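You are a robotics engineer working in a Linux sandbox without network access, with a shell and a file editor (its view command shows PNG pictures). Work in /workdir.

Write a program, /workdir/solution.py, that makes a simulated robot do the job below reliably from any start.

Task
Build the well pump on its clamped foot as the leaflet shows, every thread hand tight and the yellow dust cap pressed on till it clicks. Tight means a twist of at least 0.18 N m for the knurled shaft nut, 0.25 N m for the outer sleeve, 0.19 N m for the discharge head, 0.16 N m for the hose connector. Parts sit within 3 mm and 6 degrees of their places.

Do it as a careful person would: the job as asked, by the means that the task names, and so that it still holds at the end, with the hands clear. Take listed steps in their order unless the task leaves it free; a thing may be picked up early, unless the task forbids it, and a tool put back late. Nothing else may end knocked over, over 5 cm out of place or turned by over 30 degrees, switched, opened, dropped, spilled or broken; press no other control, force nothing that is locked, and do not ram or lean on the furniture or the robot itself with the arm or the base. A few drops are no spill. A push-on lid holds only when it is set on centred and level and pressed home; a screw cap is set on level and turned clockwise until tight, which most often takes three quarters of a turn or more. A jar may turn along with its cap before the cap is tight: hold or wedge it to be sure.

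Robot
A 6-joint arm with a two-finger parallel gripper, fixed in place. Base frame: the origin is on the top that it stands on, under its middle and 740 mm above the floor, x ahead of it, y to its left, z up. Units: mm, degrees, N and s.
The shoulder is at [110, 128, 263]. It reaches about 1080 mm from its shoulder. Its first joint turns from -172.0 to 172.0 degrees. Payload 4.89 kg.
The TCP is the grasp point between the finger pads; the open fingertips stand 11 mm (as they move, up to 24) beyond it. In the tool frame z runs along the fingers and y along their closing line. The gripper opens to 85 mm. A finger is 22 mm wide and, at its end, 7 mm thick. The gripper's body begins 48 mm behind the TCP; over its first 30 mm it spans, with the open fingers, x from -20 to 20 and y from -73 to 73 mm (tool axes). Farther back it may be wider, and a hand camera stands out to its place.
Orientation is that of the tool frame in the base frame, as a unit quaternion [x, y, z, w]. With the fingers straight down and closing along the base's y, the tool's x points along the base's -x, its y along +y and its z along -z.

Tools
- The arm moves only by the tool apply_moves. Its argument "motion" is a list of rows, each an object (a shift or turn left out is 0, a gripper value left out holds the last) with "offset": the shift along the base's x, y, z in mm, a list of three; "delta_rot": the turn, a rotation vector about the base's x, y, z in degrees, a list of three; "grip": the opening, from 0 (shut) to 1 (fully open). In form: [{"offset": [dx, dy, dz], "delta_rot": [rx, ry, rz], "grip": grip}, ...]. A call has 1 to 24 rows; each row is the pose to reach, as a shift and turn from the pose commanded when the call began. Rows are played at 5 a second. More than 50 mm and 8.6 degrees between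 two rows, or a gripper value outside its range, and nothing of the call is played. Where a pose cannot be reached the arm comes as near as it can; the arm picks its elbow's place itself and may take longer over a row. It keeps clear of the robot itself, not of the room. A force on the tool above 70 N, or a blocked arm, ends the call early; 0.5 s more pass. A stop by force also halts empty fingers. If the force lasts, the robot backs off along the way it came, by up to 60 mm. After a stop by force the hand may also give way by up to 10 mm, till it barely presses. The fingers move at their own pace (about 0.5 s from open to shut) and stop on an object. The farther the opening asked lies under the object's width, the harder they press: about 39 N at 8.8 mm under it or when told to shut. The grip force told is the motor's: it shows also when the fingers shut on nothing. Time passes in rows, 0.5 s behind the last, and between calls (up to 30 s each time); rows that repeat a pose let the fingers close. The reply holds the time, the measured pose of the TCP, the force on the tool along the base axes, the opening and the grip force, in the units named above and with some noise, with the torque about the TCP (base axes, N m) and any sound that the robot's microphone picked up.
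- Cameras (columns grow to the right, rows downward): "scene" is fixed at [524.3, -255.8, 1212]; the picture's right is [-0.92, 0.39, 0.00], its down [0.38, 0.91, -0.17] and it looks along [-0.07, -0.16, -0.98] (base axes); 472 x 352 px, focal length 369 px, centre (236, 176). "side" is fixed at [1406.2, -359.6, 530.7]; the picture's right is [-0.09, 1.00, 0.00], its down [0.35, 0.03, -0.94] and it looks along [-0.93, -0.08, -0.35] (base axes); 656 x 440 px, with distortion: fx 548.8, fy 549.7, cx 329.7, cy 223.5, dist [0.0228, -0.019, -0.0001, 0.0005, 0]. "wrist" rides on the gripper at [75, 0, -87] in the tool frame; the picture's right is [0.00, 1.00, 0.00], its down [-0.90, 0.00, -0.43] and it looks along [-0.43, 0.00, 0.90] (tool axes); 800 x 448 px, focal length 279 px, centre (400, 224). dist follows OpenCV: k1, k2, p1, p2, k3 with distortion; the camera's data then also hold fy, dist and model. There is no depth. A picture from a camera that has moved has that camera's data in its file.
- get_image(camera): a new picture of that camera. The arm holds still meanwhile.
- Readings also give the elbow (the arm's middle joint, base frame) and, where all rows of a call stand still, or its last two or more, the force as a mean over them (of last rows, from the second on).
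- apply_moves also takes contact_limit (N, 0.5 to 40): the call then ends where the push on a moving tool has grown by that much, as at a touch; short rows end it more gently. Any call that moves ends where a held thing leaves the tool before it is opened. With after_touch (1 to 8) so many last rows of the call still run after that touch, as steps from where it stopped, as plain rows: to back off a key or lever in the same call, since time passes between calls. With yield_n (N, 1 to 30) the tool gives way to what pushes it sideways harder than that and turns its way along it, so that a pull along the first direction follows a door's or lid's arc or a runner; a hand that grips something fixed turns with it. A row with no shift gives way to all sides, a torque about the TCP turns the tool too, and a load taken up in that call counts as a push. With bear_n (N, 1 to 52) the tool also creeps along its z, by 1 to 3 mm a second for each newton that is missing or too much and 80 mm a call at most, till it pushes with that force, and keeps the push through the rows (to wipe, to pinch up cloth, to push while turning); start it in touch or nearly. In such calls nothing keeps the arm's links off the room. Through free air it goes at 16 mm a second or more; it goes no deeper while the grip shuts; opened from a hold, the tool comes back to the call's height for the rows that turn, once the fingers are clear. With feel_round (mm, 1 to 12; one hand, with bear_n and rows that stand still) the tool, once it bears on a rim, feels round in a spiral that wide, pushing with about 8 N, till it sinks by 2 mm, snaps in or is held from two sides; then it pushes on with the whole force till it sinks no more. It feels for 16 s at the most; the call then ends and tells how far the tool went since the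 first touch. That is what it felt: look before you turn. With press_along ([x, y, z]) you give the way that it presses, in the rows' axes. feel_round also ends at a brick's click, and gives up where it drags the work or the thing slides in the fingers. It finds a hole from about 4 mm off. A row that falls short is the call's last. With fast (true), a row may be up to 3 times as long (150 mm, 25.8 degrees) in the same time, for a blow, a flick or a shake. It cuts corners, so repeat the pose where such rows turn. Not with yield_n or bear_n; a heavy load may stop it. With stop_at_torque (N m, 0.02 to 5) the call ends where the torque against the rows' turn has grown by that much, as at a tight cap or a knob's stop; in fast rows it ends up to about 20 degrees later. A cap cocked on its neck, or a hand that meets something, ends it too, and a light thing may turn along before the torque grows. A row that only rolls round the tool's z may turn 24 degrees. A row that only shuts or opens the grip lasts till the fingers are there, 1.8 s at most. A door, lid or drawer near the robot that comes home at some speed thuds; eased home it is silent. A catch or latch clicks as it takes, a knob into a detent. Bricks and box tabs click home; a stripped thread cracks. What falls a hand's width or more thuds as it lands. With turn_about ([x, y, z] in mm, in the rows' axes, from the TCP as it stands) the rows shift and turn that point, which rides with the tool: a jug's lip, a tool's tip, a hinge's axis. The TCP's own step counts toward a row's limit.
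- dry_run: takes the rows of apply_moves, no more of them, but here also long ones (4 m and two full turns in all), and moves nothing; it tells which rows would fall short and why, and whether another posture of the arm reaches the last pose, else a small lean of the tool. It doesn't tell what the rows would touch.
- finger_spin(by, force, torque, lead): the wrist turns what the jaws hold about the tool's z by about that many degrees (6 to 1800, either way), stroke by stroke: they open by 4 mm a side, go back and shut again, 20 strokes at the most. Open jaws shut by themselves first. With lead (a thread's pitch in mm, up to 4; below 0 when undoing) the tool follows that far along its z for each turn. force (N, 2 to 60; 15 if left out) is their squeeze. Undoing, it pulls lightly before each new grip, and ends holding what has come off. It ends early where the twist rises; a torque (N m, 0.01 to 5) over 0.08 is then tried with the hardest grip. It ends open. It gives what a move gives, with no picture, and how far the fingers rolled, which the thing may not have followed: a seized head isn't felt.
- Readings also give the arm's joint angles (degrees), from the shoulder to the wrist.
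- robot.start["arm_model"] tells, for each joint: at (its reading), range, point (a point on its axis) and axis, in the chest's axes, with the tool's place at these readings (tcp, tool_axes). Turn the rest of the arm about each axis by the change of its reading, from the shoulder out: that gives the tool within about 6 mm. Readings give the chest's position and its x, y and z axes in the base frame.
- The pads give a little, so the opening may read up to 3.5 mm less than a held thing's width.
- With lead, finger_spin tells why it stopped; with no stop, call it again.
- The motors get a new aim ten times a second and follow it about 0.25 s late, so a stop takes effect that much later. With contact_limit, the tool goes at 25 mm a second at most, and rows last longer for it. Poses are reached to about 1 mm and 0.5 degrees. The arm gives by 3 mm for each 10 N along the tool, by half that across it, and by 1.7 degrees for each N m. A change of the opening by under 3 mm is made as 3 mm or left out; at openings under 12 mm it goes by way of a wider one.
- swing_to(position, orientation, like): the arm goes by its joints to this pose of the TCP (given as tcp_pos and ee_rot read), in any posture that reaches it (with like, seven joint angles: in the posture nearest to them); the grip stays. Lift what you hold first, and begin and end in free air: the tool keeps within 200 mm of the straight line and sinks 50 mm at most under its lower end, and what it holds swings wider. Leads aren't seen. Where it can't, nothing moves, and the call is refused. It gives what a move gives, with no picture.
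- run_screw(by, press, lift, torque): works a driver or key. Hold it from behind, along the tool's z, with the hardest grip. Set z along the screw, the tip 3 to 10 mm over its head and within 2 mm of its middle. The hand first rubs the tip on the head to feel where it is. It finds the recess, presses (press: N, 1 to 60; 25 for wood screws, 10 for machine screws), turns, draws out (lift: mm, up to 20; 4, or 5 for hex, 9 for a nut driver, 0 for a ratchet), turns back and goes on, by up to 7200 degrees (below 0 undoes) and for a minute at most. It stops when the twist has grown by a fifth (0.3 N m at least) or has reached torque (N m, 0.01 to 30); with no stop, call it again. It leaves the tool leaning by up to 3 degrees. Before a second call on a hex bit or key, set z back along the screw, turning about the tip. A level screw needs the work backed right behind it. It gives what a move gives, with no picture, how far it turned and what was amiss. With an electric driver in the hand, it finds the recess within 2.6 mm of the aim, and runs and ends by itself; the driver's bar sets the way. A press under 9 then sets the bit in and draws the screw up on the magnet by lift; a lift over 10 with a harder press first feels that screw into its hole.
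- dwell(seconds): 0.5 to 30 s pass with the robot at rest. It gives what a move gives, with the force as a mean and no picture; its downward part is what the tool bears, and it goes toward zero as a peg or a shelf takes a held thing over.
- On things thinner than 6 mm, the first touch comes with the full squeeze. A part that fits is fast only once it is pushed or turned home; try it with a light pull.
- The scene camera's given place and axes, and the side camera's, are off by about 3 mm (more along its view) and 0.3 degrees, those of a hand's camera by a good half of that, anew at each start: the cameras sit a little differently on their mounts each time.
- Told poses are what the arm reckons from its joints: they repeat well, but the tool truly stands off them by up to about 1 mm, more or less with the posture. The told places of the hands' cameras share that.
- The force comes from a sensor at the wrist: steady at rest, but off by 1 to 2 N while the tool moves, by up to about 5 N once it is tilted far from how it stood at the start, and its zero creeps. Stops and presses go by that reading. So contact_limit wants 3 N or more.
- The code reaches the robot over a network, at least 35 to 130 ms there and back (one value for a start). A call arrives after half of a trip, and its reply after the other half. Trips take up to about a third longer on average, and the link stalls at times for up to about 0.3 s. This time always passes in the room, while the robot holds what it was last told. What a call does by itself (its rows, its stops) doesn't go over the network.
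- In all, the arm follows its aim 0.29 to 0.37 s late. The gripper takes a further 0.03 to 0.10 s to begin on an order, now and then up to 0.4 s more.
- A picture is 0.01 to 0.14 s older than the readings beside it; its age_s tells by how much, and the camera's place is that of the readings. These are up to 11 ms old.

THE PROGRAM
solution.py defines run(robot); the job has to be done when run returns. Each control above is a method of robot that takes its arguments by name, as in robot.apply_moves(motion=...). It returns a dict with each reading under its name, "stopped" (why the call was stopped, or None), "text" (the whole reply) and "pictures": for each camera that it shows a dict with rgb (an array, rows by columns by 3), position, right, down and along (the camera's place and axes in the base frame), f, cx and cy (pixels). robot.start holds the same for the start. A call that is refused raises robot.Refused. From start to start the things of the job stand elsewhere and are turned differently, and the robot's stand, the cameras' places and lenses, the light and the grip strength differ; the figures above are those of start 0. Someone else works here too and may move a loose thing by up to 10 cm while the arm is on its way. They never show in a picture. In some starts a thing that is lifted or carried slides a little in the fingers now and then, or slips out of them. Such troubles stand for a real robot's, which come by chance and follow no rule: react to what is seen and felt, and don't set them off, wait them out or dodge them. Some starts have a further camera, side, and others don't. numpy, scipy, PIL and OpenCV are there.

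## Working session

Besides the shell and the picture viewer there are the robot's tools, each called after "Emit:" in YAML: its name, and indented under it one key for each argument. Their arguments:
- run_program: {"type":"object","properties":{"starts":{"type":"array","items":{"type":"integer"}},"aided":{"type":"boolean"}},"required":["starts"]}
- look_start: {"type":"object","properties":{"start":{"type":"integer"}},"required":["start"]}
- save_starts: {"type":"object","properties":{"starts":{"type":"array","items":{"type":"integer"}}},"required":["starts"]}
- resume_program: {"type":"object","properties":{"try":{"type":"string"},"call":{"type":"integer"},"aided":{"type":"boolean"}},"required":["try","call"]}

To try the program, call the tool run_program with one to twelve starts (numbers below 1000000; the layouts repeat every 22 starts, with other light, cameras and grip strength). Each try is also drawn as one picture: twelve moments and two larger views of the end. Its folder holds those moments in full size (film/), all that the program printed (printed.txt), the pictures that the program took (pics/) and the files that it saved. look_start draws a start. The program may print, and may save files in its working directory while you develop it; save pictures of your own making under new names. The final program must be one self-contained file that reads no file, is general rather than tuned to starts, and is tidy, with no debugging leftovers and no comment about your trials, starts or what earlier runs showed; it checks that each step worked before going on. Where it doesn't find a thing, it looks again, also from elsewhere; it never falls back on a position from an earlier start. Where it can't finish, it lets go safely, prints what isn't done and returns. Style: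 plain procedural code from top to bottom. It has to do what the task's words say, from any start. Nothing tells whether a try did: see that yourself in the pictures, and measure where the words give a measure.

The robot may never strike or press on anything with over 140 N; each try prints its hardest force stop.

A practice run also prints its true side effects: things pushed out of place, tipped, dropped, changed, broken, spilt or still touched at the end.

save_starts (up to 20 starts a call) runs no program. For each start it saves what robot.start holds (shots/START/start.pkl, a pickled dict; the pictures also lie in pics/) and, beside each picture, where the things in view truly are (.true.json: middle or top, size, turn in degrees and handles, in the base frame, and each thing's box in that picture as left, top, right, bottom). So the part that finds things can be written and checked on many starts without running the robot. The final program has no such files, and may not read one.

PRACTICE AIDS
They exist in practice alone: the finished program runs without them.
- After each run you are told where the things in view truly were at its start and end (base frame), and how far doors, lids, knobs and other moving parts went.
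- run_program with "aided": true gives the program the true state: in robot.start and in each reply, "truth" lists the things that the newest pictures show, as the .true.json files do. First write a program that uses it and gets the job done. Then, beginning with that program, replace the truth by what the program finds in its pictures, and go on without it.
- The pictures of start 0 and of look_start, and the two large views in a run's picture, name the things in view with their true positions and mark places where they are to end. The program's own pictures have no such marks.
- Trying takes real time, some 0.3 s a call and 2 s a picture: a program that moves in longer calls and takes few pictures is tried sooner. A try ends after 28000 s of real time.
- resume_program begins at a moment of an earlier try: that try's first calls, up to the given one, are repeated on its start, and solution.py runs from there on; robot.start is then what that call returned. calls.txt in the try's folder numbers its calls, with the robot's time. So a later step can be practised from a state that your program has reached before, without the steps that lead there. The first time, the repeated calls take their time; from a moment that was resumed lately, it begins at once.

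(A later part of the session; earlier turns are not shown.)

View /workdir/tmp/a.png

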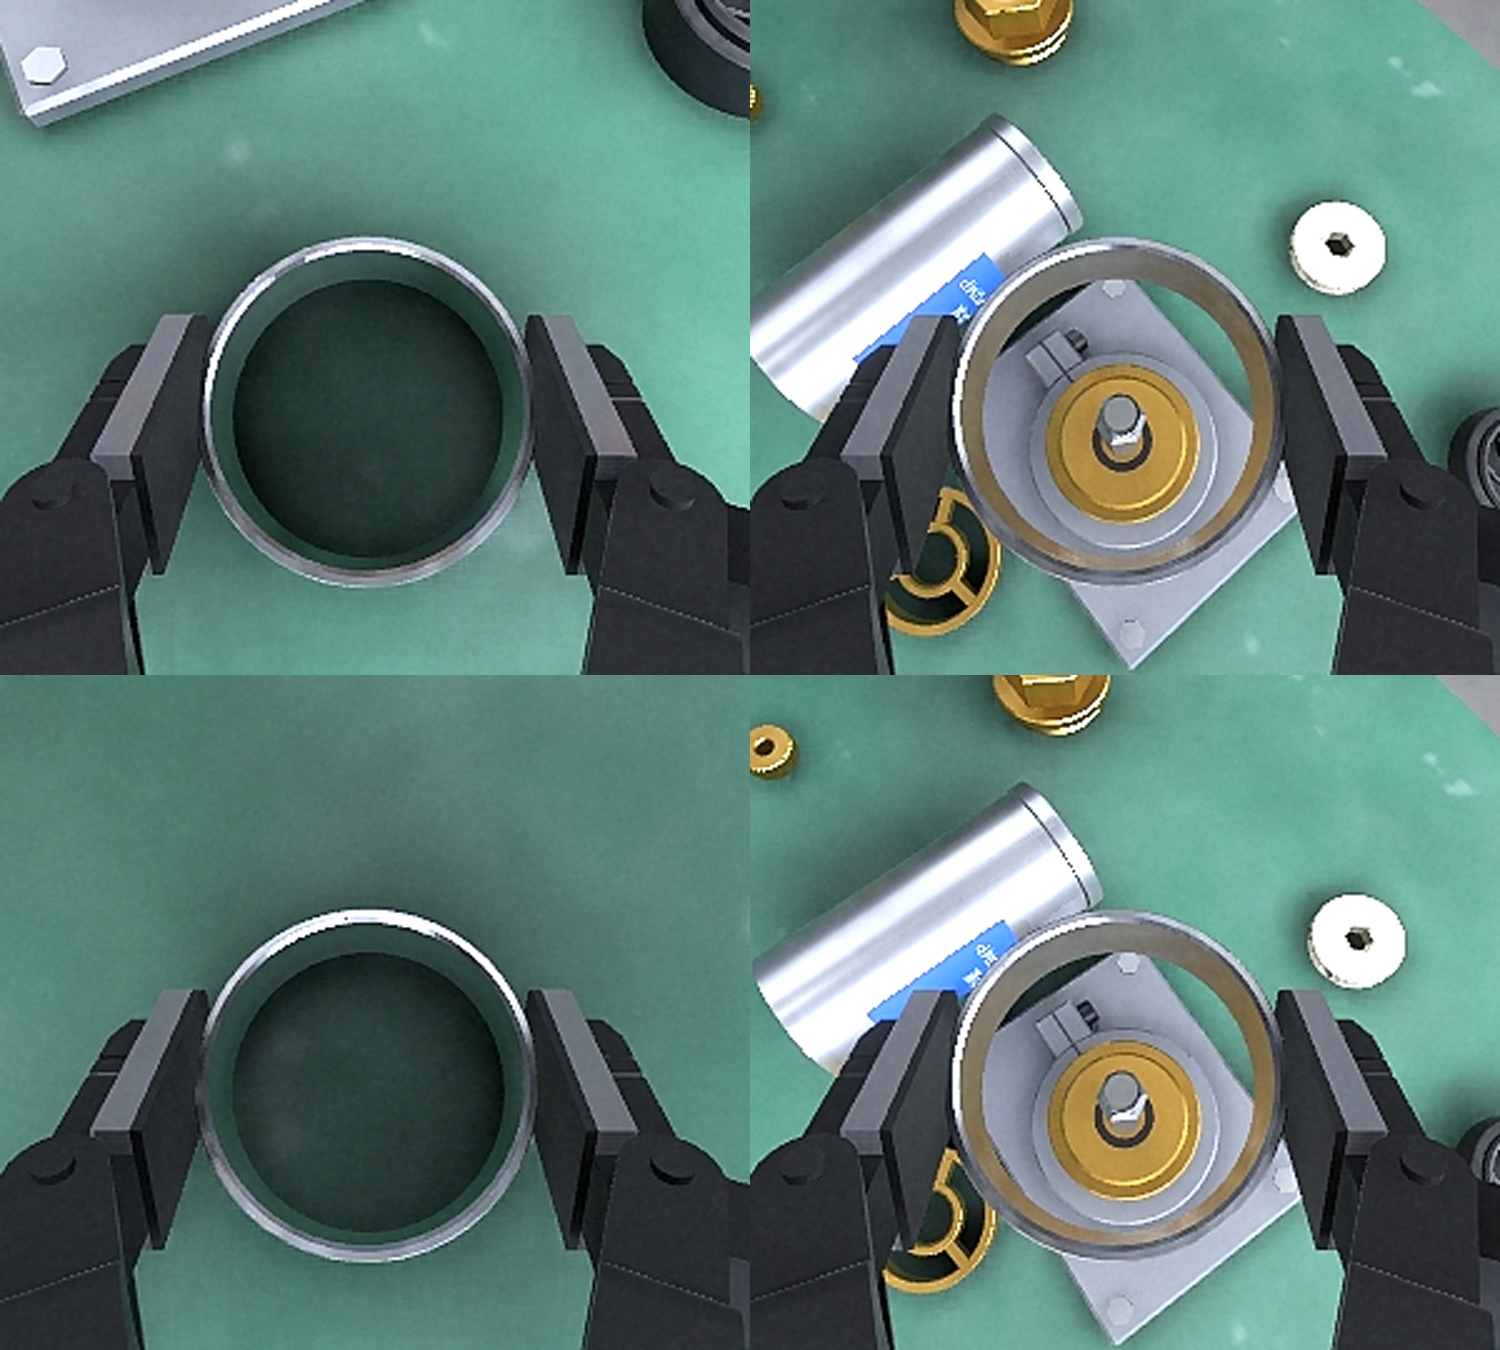

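```bash
cd /workdir && ls && wc -l src/*.py && cat mk pr && cat ex/dbg.py && cat src/00_head.py src/05_kinds.py src/10_geom.py src/20_room.py
```

```text
ex
mk
pics
pr
runs
shots
solution.py
src
start0
tb.py
tmp
   20 src/00_head.py
   58 src/05_kinds.py
  112 src/10_geom.py
   96 src/20_room.py
  114 src/30_move.py
  127 src/40_see.py
   48 src/42_bench.py
  102 src/43_find.py
  177 src/44_survey.py
   44 src/50_grasp.py
  157 src/55_handle.py
  245 src/60_fit.py
 1300 total
#!/bin/bash
cat src/*.py ex/dbg.py - > solution.py
#!/bin/bash
# print a run's log, shortened
cat runs/$(printf %03d $1)_*/printed.txt | sed -e 's/stopped in row [0-9]*: //; s/; the commanded pose.*//; s/the force on the tool changed by as much as was asked/TOUCH/; s/it sank and bears again, or is held from two sides/SANK/' | cut -c1-${2:-170}
np.set_printoptions(precision=2,suppress=True,linewidth=200)
VERB=[0]
def log(*a): print(*[round(float(x),2) if isinstance(x,(float,np.floating)) else x for x in a])
def short(s): 
    import re
    return re.sub(r'stopped in row \d+: |; the commanded pose.*','',s or '').replace('the force on the tool changed by as much as was asked','TOUCH')
def brief(cell,tag=''):
    r=cell.reply
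    ex=[l for l in r['text'].split('\n') if l.split(':')[0] not in ('t','tcp_pos','ee_rot','contact_force','ft_torque','finger_gap','finger_force','joint angles','elbow','chest position','chest axes',"joints allow a turn about the tool's z of") and not l.startswith('stopped in')]
    h=getattr(cell,'held',None)
    b='' if h is None or cell.foot is None else 'part %s'%(compose(cell.tool,h.in_hand)[0]-cell.foot[0]).round(1)
    print('  ',tag,'t',r['t'],b or r['tcp_pos'],'F',r['contact_force'],'g',r['finger_gap'],r['finger_force'],short(r['stopped']),[e for e in ex if not e.startswith('mean f')] or '')
def log_move(cell,options):
    if VERB[0] or cell.reply['stopped'] or 'out of reach' in cell.reply['text'] or 'sound' in cell.reply['text'] or 'heard' in cell.reply['text']: brief(cell,str(options) if options else '')
def versus(cell):
    T=cell.robot.start.get('truth',[])
    out=[]
    for p in cell.parts:
        C=[np.array(t['centre'][:2]) for t in T if t['name']==p.kind.name]
        d=min([np.linalg.norm(c-middle_of(p)[:2]) for c in C],default=-1)
        out.append('%s %.2f/%.0f'%(p.kind.name.split()[-1][:3],p.score,d))
    log(len(out),*out)
def tru(cell,name):
    for t in getattr(cell,'truth',[]):
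        if t['name']==name and np.linalg.norm((t['centre']-cell.foot[0])[:2])<30: log('   truth',t['centre'],t['foot_top_z'],t['yaw'],t['tilt'])
"""Build the four-stage well pump on its clamped foot, in the order of the leaflet.

Lengths are in mm, angles in degrees, forces in N and twists in N m; all places are in the base frame.
A pose is a pair (position, rotation matrix). A part's pose has its origin at the middle of the part's
lower end and its z along the part's axis.
"""
from types import SimpleNamespace

import cv2
import numpy as np
from scipy import ndimage
from scipy.optimize import least_squares
from scipy.spatial.transform import Rotation

UP = np.array([0.0, 0.0, 1.0])



class Unfinished(Exception):
    """The job can't be carried on."""

# ---------------------------------------------------------------- the parts

def grid(*axes):
    return np.stack(np.meshgrid(*axes, indexing="ij"), axis=-1).reshape(-1, len(axes)).astype(float)


def circles(height, *radii):
    angles = np.arange(12) * np.pi / 6
    return np.vstack([np.column_stack([r * np.cos(angles + r), r * np.sin(angles + r), np.full(12, height)]) for r in radii])


def oblong(height, half_length, half_width):
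    return np.vstack([grid(np.linspace(-half_length, half_length, 6)[1:-1], (-half_width, half_width), (height,)),
                      grid((-half_length, half_length), np.linspace(-half_width, half_width, 5)[1:-1], (height,))])


def kind(name, count, outline, grip, marks, trust=1.0, **more):
    """outline: (radius, low, high) of each stretch; grip: the width gripped and how low the fingertips go;
    marks: (colour, points) that show on the part and round it as it waits on the mat."""
    more.setdefault("upright_marks", marks)
    return SimpleNamespace(name=name, count=count, outline=outline, grip=grip, marks=marks, trust=trust,
                           height=max(stretch[2] for stretch in outline), **more)


RING = kind("strainer ring", 1, [(29, 0, 22)], (58, 6),
            [("solid", circles(22, 28)), ("mat", circles(0, 6, 14)), ("mat", circles(22, 35, 38))],
            rim=(22, 28.4, -1))
IMPELLER = kind("stage impeller", 4, [(20, 0, 10.5)], (40, 1.5),
                [("white", circles(10, 10, 17.5)), ("mat", circles(10, 23.5, 28))], rim=(10, 19.9, -1))
BOWL = kind("diffuser bowl", 4, [(25.5, 0, 20)], (51, 3),
            [("dark", circles(20, 10, 17, 24)), ("mat", circles(18, 28.5, 34))], rim=(20, 6.2, 1))
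SPIDER = kind("bearing spider", 1, [(25.5, 0, 12)], (51, 1.5),
              [("gleam", circles(12, 10.5, 23.5)), ("dim", circles(12, 3, 17)), ("mat", circles(12, 30, 34))],
              rim=(12, 25.1, -1))
BUSH = kind("shaft bush", 1, [(12, 0, 18)], (24, 11),
            [("white", circles(18, 9)), ("dim", circles(18, 1.5)), ("mat", circles(16, 17, 21))], rim=(18, 5.7, 1))
NUT = kind("knurled shaft nut", 1, [(13, 0, 10)], (26, 1.5),
           [("brass", circles(10, 8, 11)), ("dim", circles(10, 1)), ("mat", circles(10, 17, 21))], rim=(10, 4.4, 1))
SLEEVE = kind("outer sleeve", 1, [(30, 0, 124)], (58, 96),
              [("steel", oblong(55, 45, 8)), ("solid", oblong(45, 60, 22)), ("mat", oblong(45, 69, 34))],
              rim=(124, 28.65, -1), side_grip=(58, 72, 14),
              upright_marks=[("steel", circles(124, 28)), ("mat", circles(124, 35, 39))])
HEAD = kind("discharge head", 1, [(29, 0, 15), (23.5, 15, 35)], (42, 18),
            [("gleam", circles(35, 17)), ("brass", circles(15, 18, 22, 26)), ("mat", circles(15, 35, 40))],
            rim=(35, 13.4, 1))
POPPET = kind("valve poppet", 1, [(12, 0, 6), (6, 6, 33)], (12, 22),
              [("red", circles(33, 2)), ("red", circles(5, 8)), ("mat", circles(5, 16, 20))], rim=(4, 11.5, (-1.5, 1.5, 0)))
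CONNECTOR = kind("hose connector", 1, [(13, 0, 8), (18.5, 8, 20), (11, 20, 43)], (21, 22),
                 [("steel", grid((-11, -7.5, -4), (-7, 0, 7), (32,))), ("steel", grid((2, 7, 12, 18), (-4, 0, 4), (24,))),
                  ("solid", grid((-19, -16), (-6, 0, 6), (26,))), ("mat", grid((4, 9, 14, 19), (-14, 14), (18,))),
                  ("mat", oblong(20, 27, 24))], trust=0.85, rim=(43, 7.6, 1), side_grip=(21, 33, 8),
                 upright_marks=[("steel", circles(43, 8.5)), ("steel", circles(20, 13.5)), ("mat", circles(20, 22, 26))])
CAP = kind("dust cap", 1, [(14, 0, 17)], (27, 4),
           [("yellow", circles(17, 1.5)), ("yellow", circles(17, 6, 11)), ("mat", circles(15, 18, 22))], rim=(16.5, 13.3, (-1.5, -0.5, 1)))
FOOT = kind("pump foot", 1, [(62, 0, 10)], None,
            [("brass", circles(55, 14, 19)), ("steel", oblong(10, 55, 40)), ("mat", oblong(10, 66, 51))])
KINDS = (RING, IMPELLER, BOWL, SPIDER, BUSH, NUT, SLEEVE, HEAD, POPPET, CONNECTOR, CAP)

# ---------------------------------------------------------------- poses

def unit(v):
    return np.asarray(v, float) / np.linalg.norm(v)


def heading(angle):
    return np.array([np.cos(np.radians(angle)), np.sin(np.radians(angle)), 0.0])


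def bearing(v):
    return np.degrees(np.arctan2(v[1], v[0]))


def wrap(angle, period=360.0):
    return (angle + period / 2) % period - period / 2


def turn(vector):
    return Rotation.from_rotvec(vector, degrees=True).as_matrix()


def turn_between(start, end):
    return Rotation.from_matrix(end @ start.T).as_rotvec(degrees=True)


def hand_rotation(yaw, lean=0.0):
    """Fingers down, the camera looking toward yaw. A negative lean brings the camera over the fingertips."""
    return turn(UP * yaw) @ turn([0, 180 - lean, 0])


def frame_along(axis):
    """A rotation whose z is this axis."""
    side = np.cross(UP, axis)
    side = unit(side) if np.linalg.norm(side) > 1e-6 else np.array([0.0, 1.0, 0.0])
    return np.column_stack([np.cross(side, axis), side, axis])


def compose(a, b):
    return a[0] + a[1] @ b[0], a[1] @ b[1]


def inverse(a):
    return -a[1].T @ a[0], a[1].T


def shifted(pose, shift):
    return pose[0] + np.asarray(shift, float), pose[1]


def line_between(start, end, step, step_angle):
    """Poses on the straight way from start (left out) to end."""
    shift, spin = end[0] - start[0], turn_between(start[1], end[1])
    count = int(max(1, np.ceil(np.linalg.norm(shift) / step), np.ceil(np.linalg.norm(spin) / step_angle)))
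    return [(start[0] + shift * k / count, turn(spin * k / count) @ start[1]) for k in range(1, count + 1)]


# ---------------------------------------------------------------- the arm

SHOULDER = np.array([60.0, 0.0, 263.0])
UPPER_ARM, FOREARM, WRIST_LINK, WRIST_ASIDE, HAND_LENGTH = 425.0, 392.0, 100.0, 134.0, 242.0
JOINT_LOW = np.array([-165.0, -90.0, 12.0, -60.0, 20.0, -170.0])
JOINT_HIGH = np.array([165.0, 105.0, 158.0, 267.0, 160.0, 170.0])


def arm_joints(pose):
    """The six joint angles for a tool pose in the arm's usual posture, or None where it is out of reach."""
    place, axes = pose
    wrist = place - HAND_LENGTH * axes[:, 2] - SHOULDER
    radius = np.hypot(wrist[0], wrist[1])
    if radius < WRIST_ASIDE + 30:
        return None
    pan = bearing(wrist) - np.degrees(np.arcsin(WRIST_ASIDE / radius))
    ahead, left = heading(pan), heading(pan + 90)
    link = unit(np.cross(axes[:, 2], left))
    reach = wrist - WRIST_LINK * link
    out, rise = reach @ ahead, reach[2]
    cos_elbow = (out ** 2 + rise ** 2 - UPPER_ARM ** 2 - FOREARM ** 2) / (2 * UPPER_ARM * FOREARM)
    if abs(cos_elbow) > 1:
        return None
    elbow = np.arccos(cos_elbow)
    lift = np.arctan2(out, rise) - np.arctan2(FOREARM * np.sin(elbow), UPPER_ARM + FOREARM * cos_elbow)
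    pitch = np.degrees(lift + elbow + np.arctan2(link[2], link @ ahead))
    joints = np.array([pan, np.degrees(lift), np.degrees(elbow), pitch, np.degrees(np.arccos(axes[:, 2] @ left)),
                       np.degrees(np.arctan2(link @ axes[:, 1], -link @ axes[:, 0]))])
    return joints if np.all((joints > JOINT_LOW) & (joints < JOINT_HIGH)) else None


def arm_chain(joints):
    """The tool's pose at these joint angles, and the arm's links as (end, end, radius)."""
    pan, lift, elbow, pitch, yaw, roll = joints
    ahead, left = heading(pan), heading(pan + 90)

    def leaning(angle):
        return np.sin(np.radians(angle)) * ahead + np.cos(np.radians(angle)) * UP

    knee = SHOULDER + UPPER_ARM * leaning(lift)
    end = knee + FOREARM * leaning(lift + elbow)
    link = leaning(lift + elbow - pitch + 90)
    wrist = end + WRIST_ASIDE * left + WRIST_LINK * link
    z = np.cos(np.radians(yaw)) * left + np.sin(np.radians(yaw)) * np.cross(left, link)
    x = turn(z * roll) @ -link
    links = [(SHOULDER + 138 * left, knee + 138 * left, 62), (knee, end, 52), (end, end + WRIST_ASIDE * left, 48),
             (wrist - (WRIST_LINK + 15) * link, wrist, 46), (wrist - 15 * z, wrist + 110 * z, 44)]
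    return (wrist + HAND_LENGTH * z, np.column_stack([x, np.cross(z, x), z])), links


def fingertip(gap):
    """How far the fingertips stand beyond the TCP at this opening."""
    return min(23.7, np.sqrt(57.5 ** 2 - (gap / 2 - 5.5) ** 2) - 33.1)


# ---------------------------------------------------------------- what the arm must keep clear of

def cylinder(pose, radius, low, high):
    return compose(pose, (UP * (low + high) / 2, np.eye(3))), np.array([radius, (high - low) / 2])


def box(pose, low, high):
    low, high = np.array(low, float), np.array(high, float)
    return compose(pose, ((low + high) / 2, np.eye(3))), (high - low) / 2


def standing_at(x, y, yaw=0.0):
    return np.array([x, y, 0.0]), turn(UP * yaw)


ROBOT_STAND = [box(standing_at(0, 0), (-122, -224, 74), (162, 224, 116)), cylinder(standing_at(60, 0), 112, 0, 80),
               cylinder(standing_at(60, 0), 78, 0, 345), cylinder(standing_at(-79, -174), 27, 100, 1500)]


def distance_to(points, solid):
    (centre, axes), half = solid
    local = np.abs((points - centre) @ axes)
    if len(half) == 2:
        local = np.column_stack([np.hypot(local[:, 0], local[:, 1]), local[:, 2]])
    beyond = local - half
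    return np.linalg.norm(np.maximum(beyond, 0), axis=1) + np.minimum(beyond.max(axis=1), 0)


def clearance(balls, solids):
    """The least gap between any ball (x, y, z, radius) and any solid."""
    return min([np.min(distance_to(balls[:, :3], solid) - balls[:, 3]) for solid in solids], default=1000.0)


def moved_balls(balls, pose):
    return np.column_stack([pose[0] + balls[:, :3] @ pose[1].T, balls[:, 3]])


def ball_row(start, end, radius):
    count = int(np.linalg.norm(np.subtract(end, start)) / (0.8 * radius)) + 2
    return np.column_stack([np.linspace(start, end, count), np.full(count, radius)])


def hand_balls(gap):
    """The gripper and its camera at this opening, as balls in the tool frame."""
    tip, side = fingertip(gap), gap / 2
    rows = [ball_row((0, 0, -104), (0, 0, -135), 38), ball_row((-34, 0, -97), (-34, 0, -120), 25),
            ball_row((40, 0, -118), (70, 0, -108), 11), ball_row((80, 0, -98), (82, 0, -104), 20)]
    for y in (-1, 1):
        rows.append(ball_row((0, 0, -75), (0, y * 32, -82), 20))
        for x in (-1, 1):
            rows += [ball_row((x * 8, y * (side + 3.5), tip - 3), (x * 8, y * (side + 3.5), tip - 36), 3.6),
                     ball_row((x * 7, y * (side + 7), tip - 27), (x * 7, y * (side + 24), tip - 50), 7),
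                     ball_row((x * 7, y * (side + 24), tip - 50), (x * 7, y * (54 + gap / 9), -64 - gap / 4), 9),
                     ball_row((x * 13, y * (side + 7), tip - 44), (x * 13, y * 13, -77), 7)]
    return np.vstack(rows)


def part_solids(part):
    return [cylinder(part.pose, *section) for section in part.kind.outline]


def part_balls(kind):
    """A part's outline as points in its own frame."""
    rim = np.array([heading(angle) for angle in range(0, 360, 30)])
    points = [rim * radius + UP * z for radius, low, high in kind.outline
              for z in np.linspace(low, high, 2 + int((high - low) / 15))]
    return np.column_stack([np.vstack(points), np.zeros(12 * len(points))])


def fixed_solids(cell):
    solids = ROBOT_STAND + cell.scenery
    if cell.foot is not None:
        solids = solids + [box(cell.foot, (-62, -47, 0), (62, 47, 10)), box(cell.foot, (-54, -14, 0), (54, 14, 23))]
        solids += [cylinder(cell.foot, *section) for section in cell.pump]
    return solids


def all_solids(cell, without=None):
    return fixed_solids(cell) + [solid for part in cell.parts if part is not without for solid in part_solids(part)]


def room_at(pose, balls, solids):
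    """How much room the hand (these balls) and the arm have at a tool pose; far below zero where it is out of reach."""
    joints = arm_joints(pose)
    if joints is None:
        return -1000.0
    hand = moved_balls(balls, pose)
    links = [ball_row(*link) for link in arm_chain(joints)[1]]
    arm, wrist = np.vstack(links), np.vstack(links[3:] + [hand])
    long_links = np.vstack(links[:2])
    gaps = np.linalg.norm(wrist[:, None, :3] - long_links[None, :, :3], axis=2) - wrist[:, 3:] - long_links[:, 3]
    bulky = np.vstack([hand[hand[:, 3] > 8], arm])
    return min(clearance(hand, solids), clearance(np.vstack(links[2:]), solids) - 5,
               clearance(long_links, solids[3:]) - 5, np.min(bulky[:, 2] - bulky[:, 3]), gaps.min() + 10)
```

```bash
cd /workdir && cat src/30_move.py src/40_see.py src/42_bench.py
```

```text
# ---------------------------------------------------------------- moving

def note(cell, reply):
    cell.reply = reply
    cell.tool = np.array(reply["tcp_pos"], float), Rotation.from_quat(reply["ee_rot"]).as_matrix()
    cell.force = np.array(reply["contact_force"], float)
    cell.gap = float(reply["finger_gap"])


def play(cell, poses, gap=None, **options):
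    """Run the tool through these poses. False if something stopped it."""
    for first in range(0, len(poses), 20):
        chunk = poses[first:first + 20]
        rows = [{"offset": (place - cell.aim[0]).tolist(), "delta_rot": turn_between(cell.aim[1], axes).tolist()}
                for place, axes in chunk]
        if gap is not None:
            rows = [dict(row, grip=float(np.clip(gap / 85, 0, 1))) for row in rows]
        note(cell, cell.robot.apply_moves(motion=rows, **options))
        log_move(cell, options)  #DBG
        stopped = cell.reply["stopped"] or "out of reach" in cell.reply["text"]
        cell.aim = cell.tool if stopped or "bear_n" in options else chunk[-1]
        if stopped:
            return False
    return True


def trim_aim(cell):
    """In free air, draw the reckoned commanded pose toward the measured one; the joints' sticking averages out."""
    spin = turn_between(cell.aim[1], cell.tool[1])
    cell.aim = cell.aim[0] + 0.4 * (cell.tool[0] - cell.aim[0]), turn(0.4 * spin) @ cell.aim[1]


def glide(cell, goal, gap=None, step=40):
    """A straight move through free air."""
    arrived = play(cell, line_between(cell.aim, goal, step, 8) + [goal], gap)
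    trim_aim(cell)
    return arrived


def feel_toward(cell, goal, limit):
    """A slow straight move that ends at a push of this many newtons. False if it touched something."""
    return play(cell, line_between(cell.aim, goal, 10, 4), contact_limit=limit)


def set_gap(cell, gap):
    play(cell, [cell.aim] * 2, gap)


def carried_balls(gap, held):
    balls = hand_balls(gap)
    return balls if held is None else np.vstack([balls, moved_balls(part_balls(held.kind), held.in_hand)])


def raised(pose, height):
    """The pose lifted to this height, and drawn toward the robot as far as the reach asks."""
    inward = unit((SHOULDER - pose[0]) * [1, 1, 0])
    for pull in range(0, 300, 20):
        higher = shifted(pose, UP * max(0, height - pose[0][2]) + inward * pull)
        if arm_joints(higher) is not None:
            return higher
    return pose


def swing_between(start, end):
    """Poses on the way from start to end on which every joint turns evenly."""
    first, last = arm_joints(start), arm_joints(end)
    if first is None or last is None:
        return line_between(start, end, 40, 7)
    for count in range(1 + int(np.abs(last - first).max() / 7), 200):
        poses = [start] + [arm_chain(first + (last - first) * k / count)[0] for k in range(1, count)] + [end]
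        if all(len(line_between(a, b, 45, 8)) == 1 for a, b in zip(poses, poses[1:])):
            return poses[1:]


def find_route(start, goal, balls, solids):
    """The lowest way from start to goal that keeps well clear of everything, as poses; None if there is none."""
    best, best_room = None, 2.0
    for height in (0, 110, 150, 200, 250, 300, 350, 420, 520):
        leave, arrive = raised(start, height), raised(goal, height)
        across = swing_between(leave, arrive)
        ends = [line_between(start, leave, 40, 8), line_between(arrive, goal, 40, 8)]
        room = route_room([leave] + across, balls, solids, 25)
        room = min(room, 5 * route_room([start] + ends[0], balls, solids, 5),
                   5 * route_room([arrive] + ends[1], balls, solids, 5))
        if room > best_room + 1:
            best, best_room = (ends[0] if leave[0][2] > start[0][2] else []) + across + ends[1], room
        if room >= 25:
            break
    return best


def route_room(poses, balls, solids, enough):
    """The least room along a way, counted up to enough."""
    room = enough
    for start, end in zip(poses, poses[1:]):
        for pose in line_between(start, end, 20, 5):
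            room = min(room, room_at(pose, balls, solids), np.min(moved_balls(balls, pose)[:, 2]) + 5)
            if room < 0:
                return room
    return room


def travel(cell, goal, gap=None):
    """Go to a pose on a planned way. False if the arm didn't get there or lost its load."""
    balls = carried_balls(max(cell.gap, gap or 0), cell.held)
    route = find_route(cell.aim, goal, balls, all_solids(cell, cell.held))
    if route is None:
        log('no route', cell.aim[0], goal[0])  #DBG
        return False
    arrived = play(cell, route, gap)
    trim_aim(cell)
    return arrived and np.linalg.norm(cell.tool[0] - goal[0]) < 8


# ---------------------------------------------------------------- pictures

MAT_COLOUR = np.array([74.0, 116.0, 94.0])


def as_view(picture):
    """A picture with its camera's pose, its colours balanced on the bench's green mat."""
    axes = np.column_stack([picture["right"], picture["down"], picture["along"]]).astype(float)
    rgb = np.asarray(picture["rgb"], np.float32)
    red, green, blue = cv2.split(cv2.blur(rgb, (3, 3)) + 4)
    greenish = (green > 1.2 * red) & (green > 1.05 * blue) & (green > 40)
    mat = np.median(rgb[greenish], axis=0) if greenish.mean() > 0.02 else MAT_COLOUR
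    told = np.array(picture["position"], float), axes
    return SimpleNamespace(rgb=(rgb * (MAT_COLOUR / mat)).astype(np.float32), told=told, camera=told,
                           focal=np.array([picture["f"], picture.get("fy", picture["f"])], float),
                           centre=np.array([picture["cx"], picture["cy"]], float))


def project(view, points):
    local = (points - view.camera[0]) @ view.camera[1]
    return view.centre + view.focal * local[..., :2] / np.maximum(local[..., 2:], 1.0)


def sight_lines(view, pixels):
    flat = (np.asarray(pixels, float) - view.centre) / view.focal
    return np.concatenate([flat, np.ones_like(flat[..., :1])], axis=-1) @ view.camera[1].T


def on_level(view, pixels, height):
    """Where these pixels lie on the level plane at this height."""
    lines = sight_lines(view, pixels)
    return view.camera[0] + lines * (height - view.camera[0][2]) / np.minimum(lines[..., 2:], -0.05)


def sample(view, image, points):
    """An image's values where these points show; zero outside the picture."""
    pixels = project(view, points).astype(np.float32).reshape(-1, 2)
    rows = np.resize(pixels, (len(pixels) // 1024 + 1, 1024, 2))
    values = cv2.remap(image, rows, None, cv2.INTER_LINEAR).reshape((-1,) + image.shape[2:])
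    return values[:len(pixels)].reshape(points.shape[:-1] + image.shape[2:])


def ramp(value, low, high):
    return np.clip((value - low) / (high - low), 0, 1)


def colours(rgb):
    """How well each pixel fits each of the job's colours, from 0 to 1."""
    red, green, blue = np.moveaxis(rgb + 6, -1, 0)
    cool, warm, light = np.log(green / red), np.log(green / blue), (red + green + blue) / 3
    plain = ramp(np.abs(cool - 0.03), 0.26, 0.14) * ramp(np.abs(warm - 0.04), 0.3, 0.16)
    mat = ramp(cool, 0.16, 0.3) * ramp(warm, 0.02, 0.09) * ramp(warm, 0.45, 0.3) * ramp(green, 22, 36)
    white = plain * ramp(light, 125, 170)
    brass = ramp(cool, 0.18, 0.02) * ramp(cool, -0.6, -0.4) * ramp(warm, 0.22, 0.42)
    return {"mat": mat, "solid": 1 - mat, "white": white, "brass": brass,
            "gleam": np.maximum(white, brass * ramp(light, 60, 85)),
            "paper": plain * ramp(light, 110, 150),
            "dark": plain * ramp(light, 115, 80),
            "steel": plain * ramp(light, 50, 80),
            "dim": ramp(light, 110, 75),
            "yellow": ramp(cool, -0.6, -0.4) * ramp(warm, 0.6, 0.9) * ramp(light, 90, 115),
            "red": ramp(cool, -0.4, -0.7) * ramp(warm, 0.5, 0.3)}


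def tints(view):
    if not hasattr(view, "tints"):
        view.tints = colours(cv2.GaussianBlur(view.rgb, (0, 0), 0.6))
    return view.tints


def placed(points, spots):
    """The points of a model at each of many spots (x, y, yaw) on the bench."""
    cos, sin = np.cos(np.radians(spots[:, 2:])), np.sin(np.radians(spots[:, 2:]))
    x, y, z = points.T
    return np.stack([spots[:, :1] + cos * x - sin * y, spots[:, 1:2] + sin * x + cos * y, z + 0 * cos], axis=-1)


def best_spot(score, spots, steps):
    """The spot that scores best, refined from the best of these in ever smaller steps, and its score."""
    scores = np.concatenate([score(spots[k:k + 4000]) for k in range(0, len(spots), 4000)])
    nudges = grid(*[(-1, -0.5, 0, 0.5, 1) if step else (0,) for step in steps]) * steps
    for scale in (1, 1, 0.5, 0.25, 0.12):
        spots = spots[np.argmax(scores)] + nudges * scale
        scores = score(spots)
    return spots[np.argmax(scores)], scores.max()


def rim_points(view, pose, rim, reach):
    """Points, in a part's frame, of the sharpest edges near a rim: (height, radius, how the colour changes outward)."""
    height, radius, change = rim
    spokes = np.array([heading(angle) for angle in range(0, 360, 5)])
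    steps = np.arange(-reach - 0.3, reach + 0.31, 0.1)
    points = spokes[:, None] * (radius + steps)[:, None] + UP * height
    shades = (sample(view, view.rgb, pose[0] + points @ pose[1].T) * change).mean(axis=2)
    slopes = ndimage.gaussian_filter1d(shades, 3, axis=1, order=1, mode="nearest")
    sharpest = slopes.argmax(axis=1)
    clear = (slopes.max(axis=1) > 0.5) & (sharpest > 2) & (sharpest < len(steps) - 3)
    return points[np.arange(len(spokes)), sharpest][clear]


def fit_rim(view, pose, rim, reaches=(3.0, 1.5, 0.9)):
    """A part's pose slid across its axis to fit a rim, the rim's radius, and the share of the rim that showed."""
    circle = np.array([0.0, 0.0, rim[1]])
    for reach in reaches:
        points = rim_points(view, pose, rim, reach)[:, :2]
        if len(points) < 10:
            return pose, rim[1], 0.0
        slack = 0.1 if reach == reaches[-1] else 3.0

        def misses(circle):
            return np.append(np.linalg.norm(points - circle[:2], axis=1) - circle[2], slack * (circle[2] - rim[1]))

        circle = least_squares(misses, [0.0, 0.0, rim[1]], loss="soft_l1", f_scale=0.1).x
        circle = least_squares(misses, circle, loss="cauchy", f_scale=0.15).x
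        pose = compose(pose, (circle * [1, 1, 0], np.eye(3)))
    return pose, circle[2], np.sum(np.abs(misses(circle)[:-1]) < 0.3) / 72


def corner_bearing(view, centre, radius, change=1):
    """Which way a corner of a hexagon points, and how plainly, given how the colour changes outward."""
    angles = np.arange(0, 360, 3)
    spokes = np.array([heading(angle) for angle in angles])
    shades = sum(sample(view, view.rgb, centre + spokes * radius * scale) for scale in (0.94, 1, 1.06))
    shades = (shades * change).mean(axis=1)
    wave = -np.mean(shades * np.exp(6j * np.radians(angles))) / 3
    return np.degrees(np.angle(wave)) / 6, abs(wave)

# ---------------------------------------------------------------- the bench and the leaflet

LEAFLET_SIZE, LEAFLET_LEAN = np.array([211.0, 305.0]), 29.0


def bench_mask(view):
    """The largest stretch of mat in a picture."""
    labels, count = ndimage.label(ndimage.binary_opening(tints(view)["mat"] > 0.6, iterations=2))
    return labels == 1 + np.argmax(np.bincount(labels.ravel(), minlength=2)[1:])


def loose_things(view):
    """Rough places of the patches that the mat surrounds."""
    mat = bench_mask(view)
    labels, count = ndimage.label(ndimage.binary_fill_holes(mat) & (tints(view)["mat"] < 0.2))
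    middles = ndimage.center_of_mass(labels > 0, labels, [k for k in range(1, count + 1) if np.sum(labels == k) > 12])
    return on_level(view, np.reshape(middles, (-1, 2))[:, ::-1], 10)


def find_leaflet(views, middle):
    """The pose of the middle of the leaflet's lower edge, with y pointing behind it."""
    half, tall = LEAFLET_SIZE

    def on_sheet(points):
        return np.insert(points, 1, 0, axis=1) @ turn([-LEAFLET_LEAN, 0, 0]).T + UP * 5

    def frame(margin):
        across, up = np.linspace(-half, half, 8) * 0.9, tall * np.array([0.05, 0.15, 0.3, 0.55, 0.85])
        return on_sheet(np.vstack([grid(across, (-margin, tall + margin)), grid((-half - margin, half + margin), up)]))

    inside, around = np.vstack([frame(-9), on_sheet(grid((-130, 0, 130), (70, 150)))]), frame(9)
    layers = []
    for view in views:
        sheet = cv2.morphologyEx(tints(view)["paper"], cv2.MORPH_CLOSE, np.ones((7, 7)))
        printed = ramp(cv2.blur(sheet - tints(view)["paper"], (21, 21)), 0, 0.08)
        layers.append((view, (sheet * (0.3 + 0.7 * printed) - tints(view)["mat"]).astype(np.float32)))

    def score(spots):
        return sum(sample(view, layer, placed(inside, spots)).mean(axis=1)
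                   - 0.8 * sample(view, layer, placed(around, spots)).mean(axis=1) for view, layer in layers)

    spots = grid(np.arange(-640, 641, 20), np.arange(-640, 641, 20), np.arange(0, 360, 7.5))
    behind = -spots[:, 0] * np.sin(np.radians(spots[:, 2])) + spots[:, 1] * np.cos(np.radians(spots[:, 2]))
    facing = (behind > 100) & (behind > 0.5 * np.hypot(spots[:, 0], spots[:, 1]))
    spot, fit = best_spot(score, spots[facing] + [middle[0], middle[1], 0], (20, 20, 6))
    log('leaflet', spot, fit)  #DBG
    return standing_at(*spot)
```

```bash
cd /workdir && cat src/43_find.py src/44_survey.py
```

```text
# ---------------------------------------------------------------- finding the parts

def likeness(views, marks, spots):
    """How well a thing's marks show at each spot, from 0 to 1, in the two views that show them best."""
    scores = np.ones((len(views), len(spots)))
    for colour, points in marks:
        there = placed(points, spots)
        scores *= [sample(view, tints(view)[colour], there).mean(axis=1) for view in views]
    return np.sort(scores ** (1 / len(marks)), axis=0)[-2:].mean(axis=0)


def sightings(views, kind, places, most):
    """The best few (score, spot) for a kind of thing near these places."""
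    yaws = {SLEEVE.name: range(0, 180, 15), CONNECTOR.name: range(0, 360, 20), FOOT.name: range(0, 180, 15)}.get(kind.name, (0,))
    spots = np.column_stack([places, np.zeros(len(places))])
    spots = spots[likeness(views, kind.marks[:1], spots) > 0.3]
    spots = spots[likeness(views, kind.marks[-1:], spots) > 0.25]
    spots = np.vstack([spots + [0, 0, yaw] for yaw in yaws])
    scores, found = likeness(views, kind.marks, spots), []
    while len(found) < most and len(spots):
        best = spots[np.argmax(scores)]
        spot, score = best_spot(lambda trials: likeness(views, kind.marks, trials), best[None], (3, 3, 8 * (len(yaws) > 1)))
        found.append((score, spot))
        apart = np.linalg.norm(spots[:, :2] - best[:2], axis=1) > 25
        spots, scores = spots[apart], scores[apart]
    return found


def part_at(kind, spot):
    """A part as it waits on the mat; the long ones lie, with their upper end toward the spot's yaw."""
    if not hasattr(kind, "side_grip"):
        return SimpleNamespace(kind=kind, pose=standing_at(*spot))
    axis = heading(spot[2])
    middle = np.array([spot[0], spot[1], 29.5 if kind is SLEEVE else 16])
    return SimpleNamespace(kind=kind, pose=(middle - axis * kind.height / 2, frame_along(axis)))


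def middle_of(part):
    return part.pose[0] + part.pose[1][:, 2] * part.kind.height / 2


def bench_places(cell, step):
    """Places on the bench in front of the leaflet."""
    along = (cell.middle - cell.leaflet[0]) @ cell.leaflet[1][:, 0]
    places = grid(np.arange(along - 750, along + 750, step), np.arange(-580, 60, step), (0,))
    return cell.leaflet[0] + places @ cell.leaflet[1].T


def find_parts(cell, views):
    """The parts still to be fitted that these views show; each thing goes to the kind that it is most like."""
    places = bench_places(cell, 5)
    for solid in fixed_solids(cell):
        places = places[distance_to(places + UP * 5, solid) > 4]
    wanted = [step.kind.name for step in cell.steps]
    found = [(score, part_at(kind, spot)) for kind in KINDS if kind.name in wanted
             for score, spot in sightings(views, kind, places[:, :2], 2 * wanted.count(kind.name) + 3)]
    parts = []
    for score, part in sorted(found, key=lambda entry: -entry[0] * entry[1].kind.trust):
        body = moved_balls(part_balls(part.kind), part.pose)
        taken = [solid for other in parts for solid in part_solids(other)]
        inside = clearance(np.append(middle_of(part), 0)[None], taken) < 6 or clearance(body, taken) < -8
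        if score > 0.62 and part.kind.name in wanted and not inside:
            wanted.remove(part.kind.name)
            parts.append(part)
            part.score = score  #DBG
    return parts


def edge_bearing(view, spot, half_length, half_width, height):
    """The yaw near the spot's that runs along and across the straight edges of a thing."""
    along, across = np.arange(-half_length, half_length, 0.5), np.arange(-half_width, half_width, 0.5)
    shades = sample(view, view.rgb, placed(grid(along, across, (height,)), spot[None])[0]).mean(axis=1)
    shades = shades.reshape(len(along), len(across))
    slope = ndimage.gaussian_filter(shades, 2, order=(1, 0)) + 1j * ndimage.gaussian_filter(shades, 2, order=(0, 1))
    slope = slope[5:-5, 5:-5]
    return spot[2] + np.degrees(np.angle(np.sum(slope ** 4 / (np.abs(slope) ** 2.5 + 1e-6)))) / 4


def band_contrast(view, spot):
    """How plainly the seam of the sleeve's band shows near the end that the spot's yaw points away from."""
    across = np.arange(-14, 15, 2.0)
    points = grid(np.arange(-63, -45, 0.25), across, (0,))
    points[:, 2] = 29.5 + np.sqrt(29 ** 2 - points[:, 1] ** 2)
    shades = sample(view, view.rgb, placed(points, spot[None])[0]).mean(axis=1).reshape(-1, len(across))
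    profile = np.log(shades + 10).mean(axis=1)
    return np.max(np.minimum(profile[:-12], profile[12:]) - profile[6:-6])


def fit_lying(view, part):
    """A lying part's place and direction from a close picture, and how like it the picture is."""
    kind, middle = part.kind, middle_of(part)
    spot = np.array([middle[0], middle[1], bearing(part.pose[1][:, 2])])
    nudges = grid(np.arange(-9, 9.1, 0.75), np.arange(-9, 9.1, 0.75), (0,))
    for _ in range(3):
        spot[2] = edge_bearing(view, spot, *((48, 22, 52) if kind is SLEEVE else (23, 13, 29)))
        scores = likeness([view], kind.marks, spot + nudges)
        spot = spot + np.average(nudges, axis=0, weights=np.exp(80 * (scores - scores.max())))
    if kind is SLEEVE:
        log('band', band_contrast(view, spot), band_contrast(view, spot + [0, 0, 180]))  #DBG
        spot = max(spot, spot + [0, 0, 180], key=lambda trial: band_contrast(view, trial))
    return part_at(kind, spot).pose, scores.max()

# ---------------------------------------------------------------- looking about

LOOK_DISTANCE = 235


def scenery_at(leaflet):
    """The leaflet on its stand and the partition behind it, as solids."""
    half, tall = LEAFLET_SIZE
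    sheet = compose(leaflet, (np.zeros(3), turn([-LEAFLET_LEAN, 0, 0])))
    return [box(sheet, (-half - 8, -8, 0), (half + 8, 100, tall + 8)), box(leaflet, (-1200, 170, 0), (1200, 340, 450))]


def snap(cell):
    play(cell, [cell.aim] * 2)
    reply = cell.robot.get_image(camera="wrist")
    cell.truth = reply.get("truth", [])  #DBG
    view = as_view(reply["pictures"]["wrist"])
    view.camera = compose(view.told, cell.camera_error)
    return view


def viewpoints(cell, place, yaws, leans):
    """Tool poses that bring the hand camera to this place, best first."""
    balls, solids, found = carried_balls(cell.gap, cell.held), all_solids(cell, cell.held), []
    for lean in leans:
        for yaw in yaws:
            axes = hand_rotation(yaw, lean)
            pose = place - axes @ cell.mount[0], axes
            room = room_at(pose, balls, solids)
            if room > 12:
                found.append((min(room, 30) - np.abs(arm_joints(pose) - cell.reply["joint angles"][-1])[5] / 20, pose))
    return [pose for score, pose in sorted(found, key=lambda entry: -entry[0])]


def look_from(cell, place, yaws, leans):
    """A picture with the hand camera at this place; None if the arm can't get it there."""
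    for pose in viewpoints(cell, place, yaws, leans)[:3]:
        if travel(cell, pose):
            return snap(cell)
    return None


def survey_views(cell, columns, rows):
    """Pictures from above the bench, at these distances beside the parts' middle and before the leaflet."""
    origin, axes = cell.leaflet
    along, across = (cell.middle - origin) @ axes[:, 0], bearing(axes[:, 1])
    if (cell.aim[0] - cell.middle) @ axes[:, 0] > 0:
        columns = columns[::-1]
    views = []
    for k, column in enumerate(columns):
        for row in rows[::(-1) ** k]:
            for share in (1, 0.75, 0.5):
                place = origin + axes @ [along + column * share, -row, 450]
                view = look_from(cell, place, (across, across + 180), (-10, -25))
                if view is not None:
                    views.append(view)
                    break
    return views


def calibrate(cell):
    """Look at the foot's dark seal from all sides, to fix both the shaft's place and how the hand camera sits."""
    seal, sightings = (55, 10, 1), []
    yaws = np.arange(0, 360, 60) + bearing(cell.foot[0] - SHOULDER) + 30
    for k, yaw in enumerate(yaws):
        view = look_from(cell, cell.foot[0] + heading(yaw + 90) * 40 * (-1) ** k + UP * (55 + LOOK_DISTANCE), (yaw,), (-25,))
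        if view is not None:
            pose, radius, share = fit_rim(view, cell.foot, seal, (4.5, 3.0, 1.5, 0.9))
            log('seal', yaw, pose[0], radius, share)  #DBG
            if share > 0.4:
                sightings.append((view, project(view, pose[0] + UP * 55)))
    if len(sightings) < 3:
        return False

    def misses(guess):
        gaps = []
        for view, pixel in sightings:
            view.camera = compose(view.told, (guess[2:5], turn(guess[5:])))
            gaps += list((on_level(view, pixel, 55)[:2] - guess[:2]) / 0.3)
        return np.concatenate([gaps, guess[2:5] / 1.7, guess[5:] / 0.17])

    best = least_squares(misses, np.concatenate([cell.foot[0][:2], np.zeros(6)])).x
    log('calib', best, 'res', misses(best)[:-6] * .3)  #DBG
    cell.camera_error = best[2:5], turn(best[5:])
    cell.foot = standing_at(best[0], best[1], bearing(cell.foot[1][:, 0]))
    return np.abs(misses(best)).max() < 6


def take_stock(cell):
    """Survey the bench for the parts still to be fitted, more widely if some don't show."""
    views = []
    for columns, rows in (((-330, 0, 330), (140, 350)), ((-560, -170, 170, 560), (60, 250, 440))):
        views += survey_views(cell, columns, rows)
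        if cell.foot is None and not find_foot(cell, views):
            continue
        for view in views:
            view.camera = compose(view.told, cell.camera_error)
        cell.views, cell.parts = views, find_parts(cell, views)
        versus(cell)  #DBG
        if len(cell.parts) == len(cell.steps):
            return
    if cell.foot is None:
        raise Unfinished("the pump's foot wasn't found")


def find_foot(cell, views):
    for score, spot in sorted(sightings(views, FOOT, bench_places(cell, 5)[:, :2], 3), key=lambda entry: -entry[0]):
        log('foot', score, spot)  #DBG
        cell.foot = standing_at(*spot)
        if score > 0.65 and calibrate(cell):
            return True
    cell.foot = None
    return False


def is_there(view, part):
    """Bring a part's place up to date from a close picture; False if it doesn't show where it was."""
    middle = middle_of(part)
    spot = np.array([middle[0], middle[1], bearing(part.pose[1][:, 2])])
    marks = part.kind.marks if is_lying(part) else part.kind.upright_marks
    nudges = grid(np.arange(-9, 9.1, 1), np.arange(-9, 9.1, 1), (0,))
    scores = likeness([view], marks, spot + nudges)
    part.score = scores.max()  #DBG
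    if scores.max() < 0.66:
        return False
    part.pose = shifted(part.pose, np.average(nudges, axis=0, weights=np.exp(60 * (scores - scores.max()))))
    return True


def inspect(cell, part, yaws):
    """Look straight down on a part and fix its pose. False if it, or a thing near it, is no longer where it was."""
    middle = middle_of(part)
    place = middle * [1, 1, 2] + UP * LOOK_DISTANCE
    view = look_from(cell, place, yaws, (-25,)) or look_from(cell, place, range(0, 360, 15), (-25, -40, -10, -55))
    if view is None:
        outward = unit((middle - SHOULDER) * [1, 1, 0]) * np.sign(550 - np.linalg.norm(middle[:2]))
        view = look_from(cell, place + outward * 70, range(0, 360, 15), (-25, -40, -10, -55))
    if view is None or not is_there(view, part):
        log('not there', part.kind.name, view is None, getattr(part, 'score', 0))  #DBG
        return False
    if is_lying(part):
        part.pose, share = fit_lying(view, part)
    else:
        part.pose, radius, share = fit_rim(view, part.pose, part.kind.rim)
        log('rim', part.pose[0] - middle, radius - part.kind.rim[1], share)  #DBG
    for other in cell.parts:
        column, row = project(view, middle_of(other))
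        plain = np.linalg.norm(middle_of(other) - middle) < 170 and 40 < row < 215
        if other is not part and plain and not hidden(cell, view, other) and not is_there(view, other):
            log('neighbour gone', other.kind.name, other.score, middle_of(other))  #DBG
            cell.doubt = True
    return share > 0.35


def hidden(cell, view, part):
    """Whether something may stand between the camera and a part."""
    sight = ball_row(middle_of(part), view.camera[0], part.kind.outline[0][0])
    return clearance(sight[sight[:, 2] > 45], all_solids(cell, part)) < 5


def open_cell(robot):
    """Take in the bench from the first pictures and lift the hand clear of whatever it starts beside."""
    cell = SimpleNamespace(robot=robot, held=None, foot=None, parts=[], steps=list(STEPS), doubt=False,
                           pump=[(36, 0, 22), (26, 0, 55), (5.8, 0, 137), (4, 0, 152)],
                           camera_error=(np.zeros(3), np.eye(3)))
    note(cell, robot.start)
    cell.aim = cell.tool
    scene, wrist = as_view(robot.start["pictures"]["scene"]), as_view(robot.start["pictures"]["wrist"])
    cell.mount = compose(inverse(cell.tool), wrist.told)
    cell.middle = np.median(loose_things(scene), axis=0)
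    cell.leaflet = find_leaflet([scene, wrist], cell.middle)
    cell.scenery = scenery_at(cell.leaflet)
    play(cell, [raised(cell.aim, height) for height in np.linspace(cell.aim[0][2], 520, 10)], 85)
    swing = turn(UP * wrap(bearing(cell.middle - SHOULDER) - bearing(cell.aim[0] - SHOULDER)))
    play(cell, swing_between(cell.aim, (SHOULDER + swing @ (cell.aim[0] - SHOULDER), swing @ cell.aim[1])))
    return cell
```

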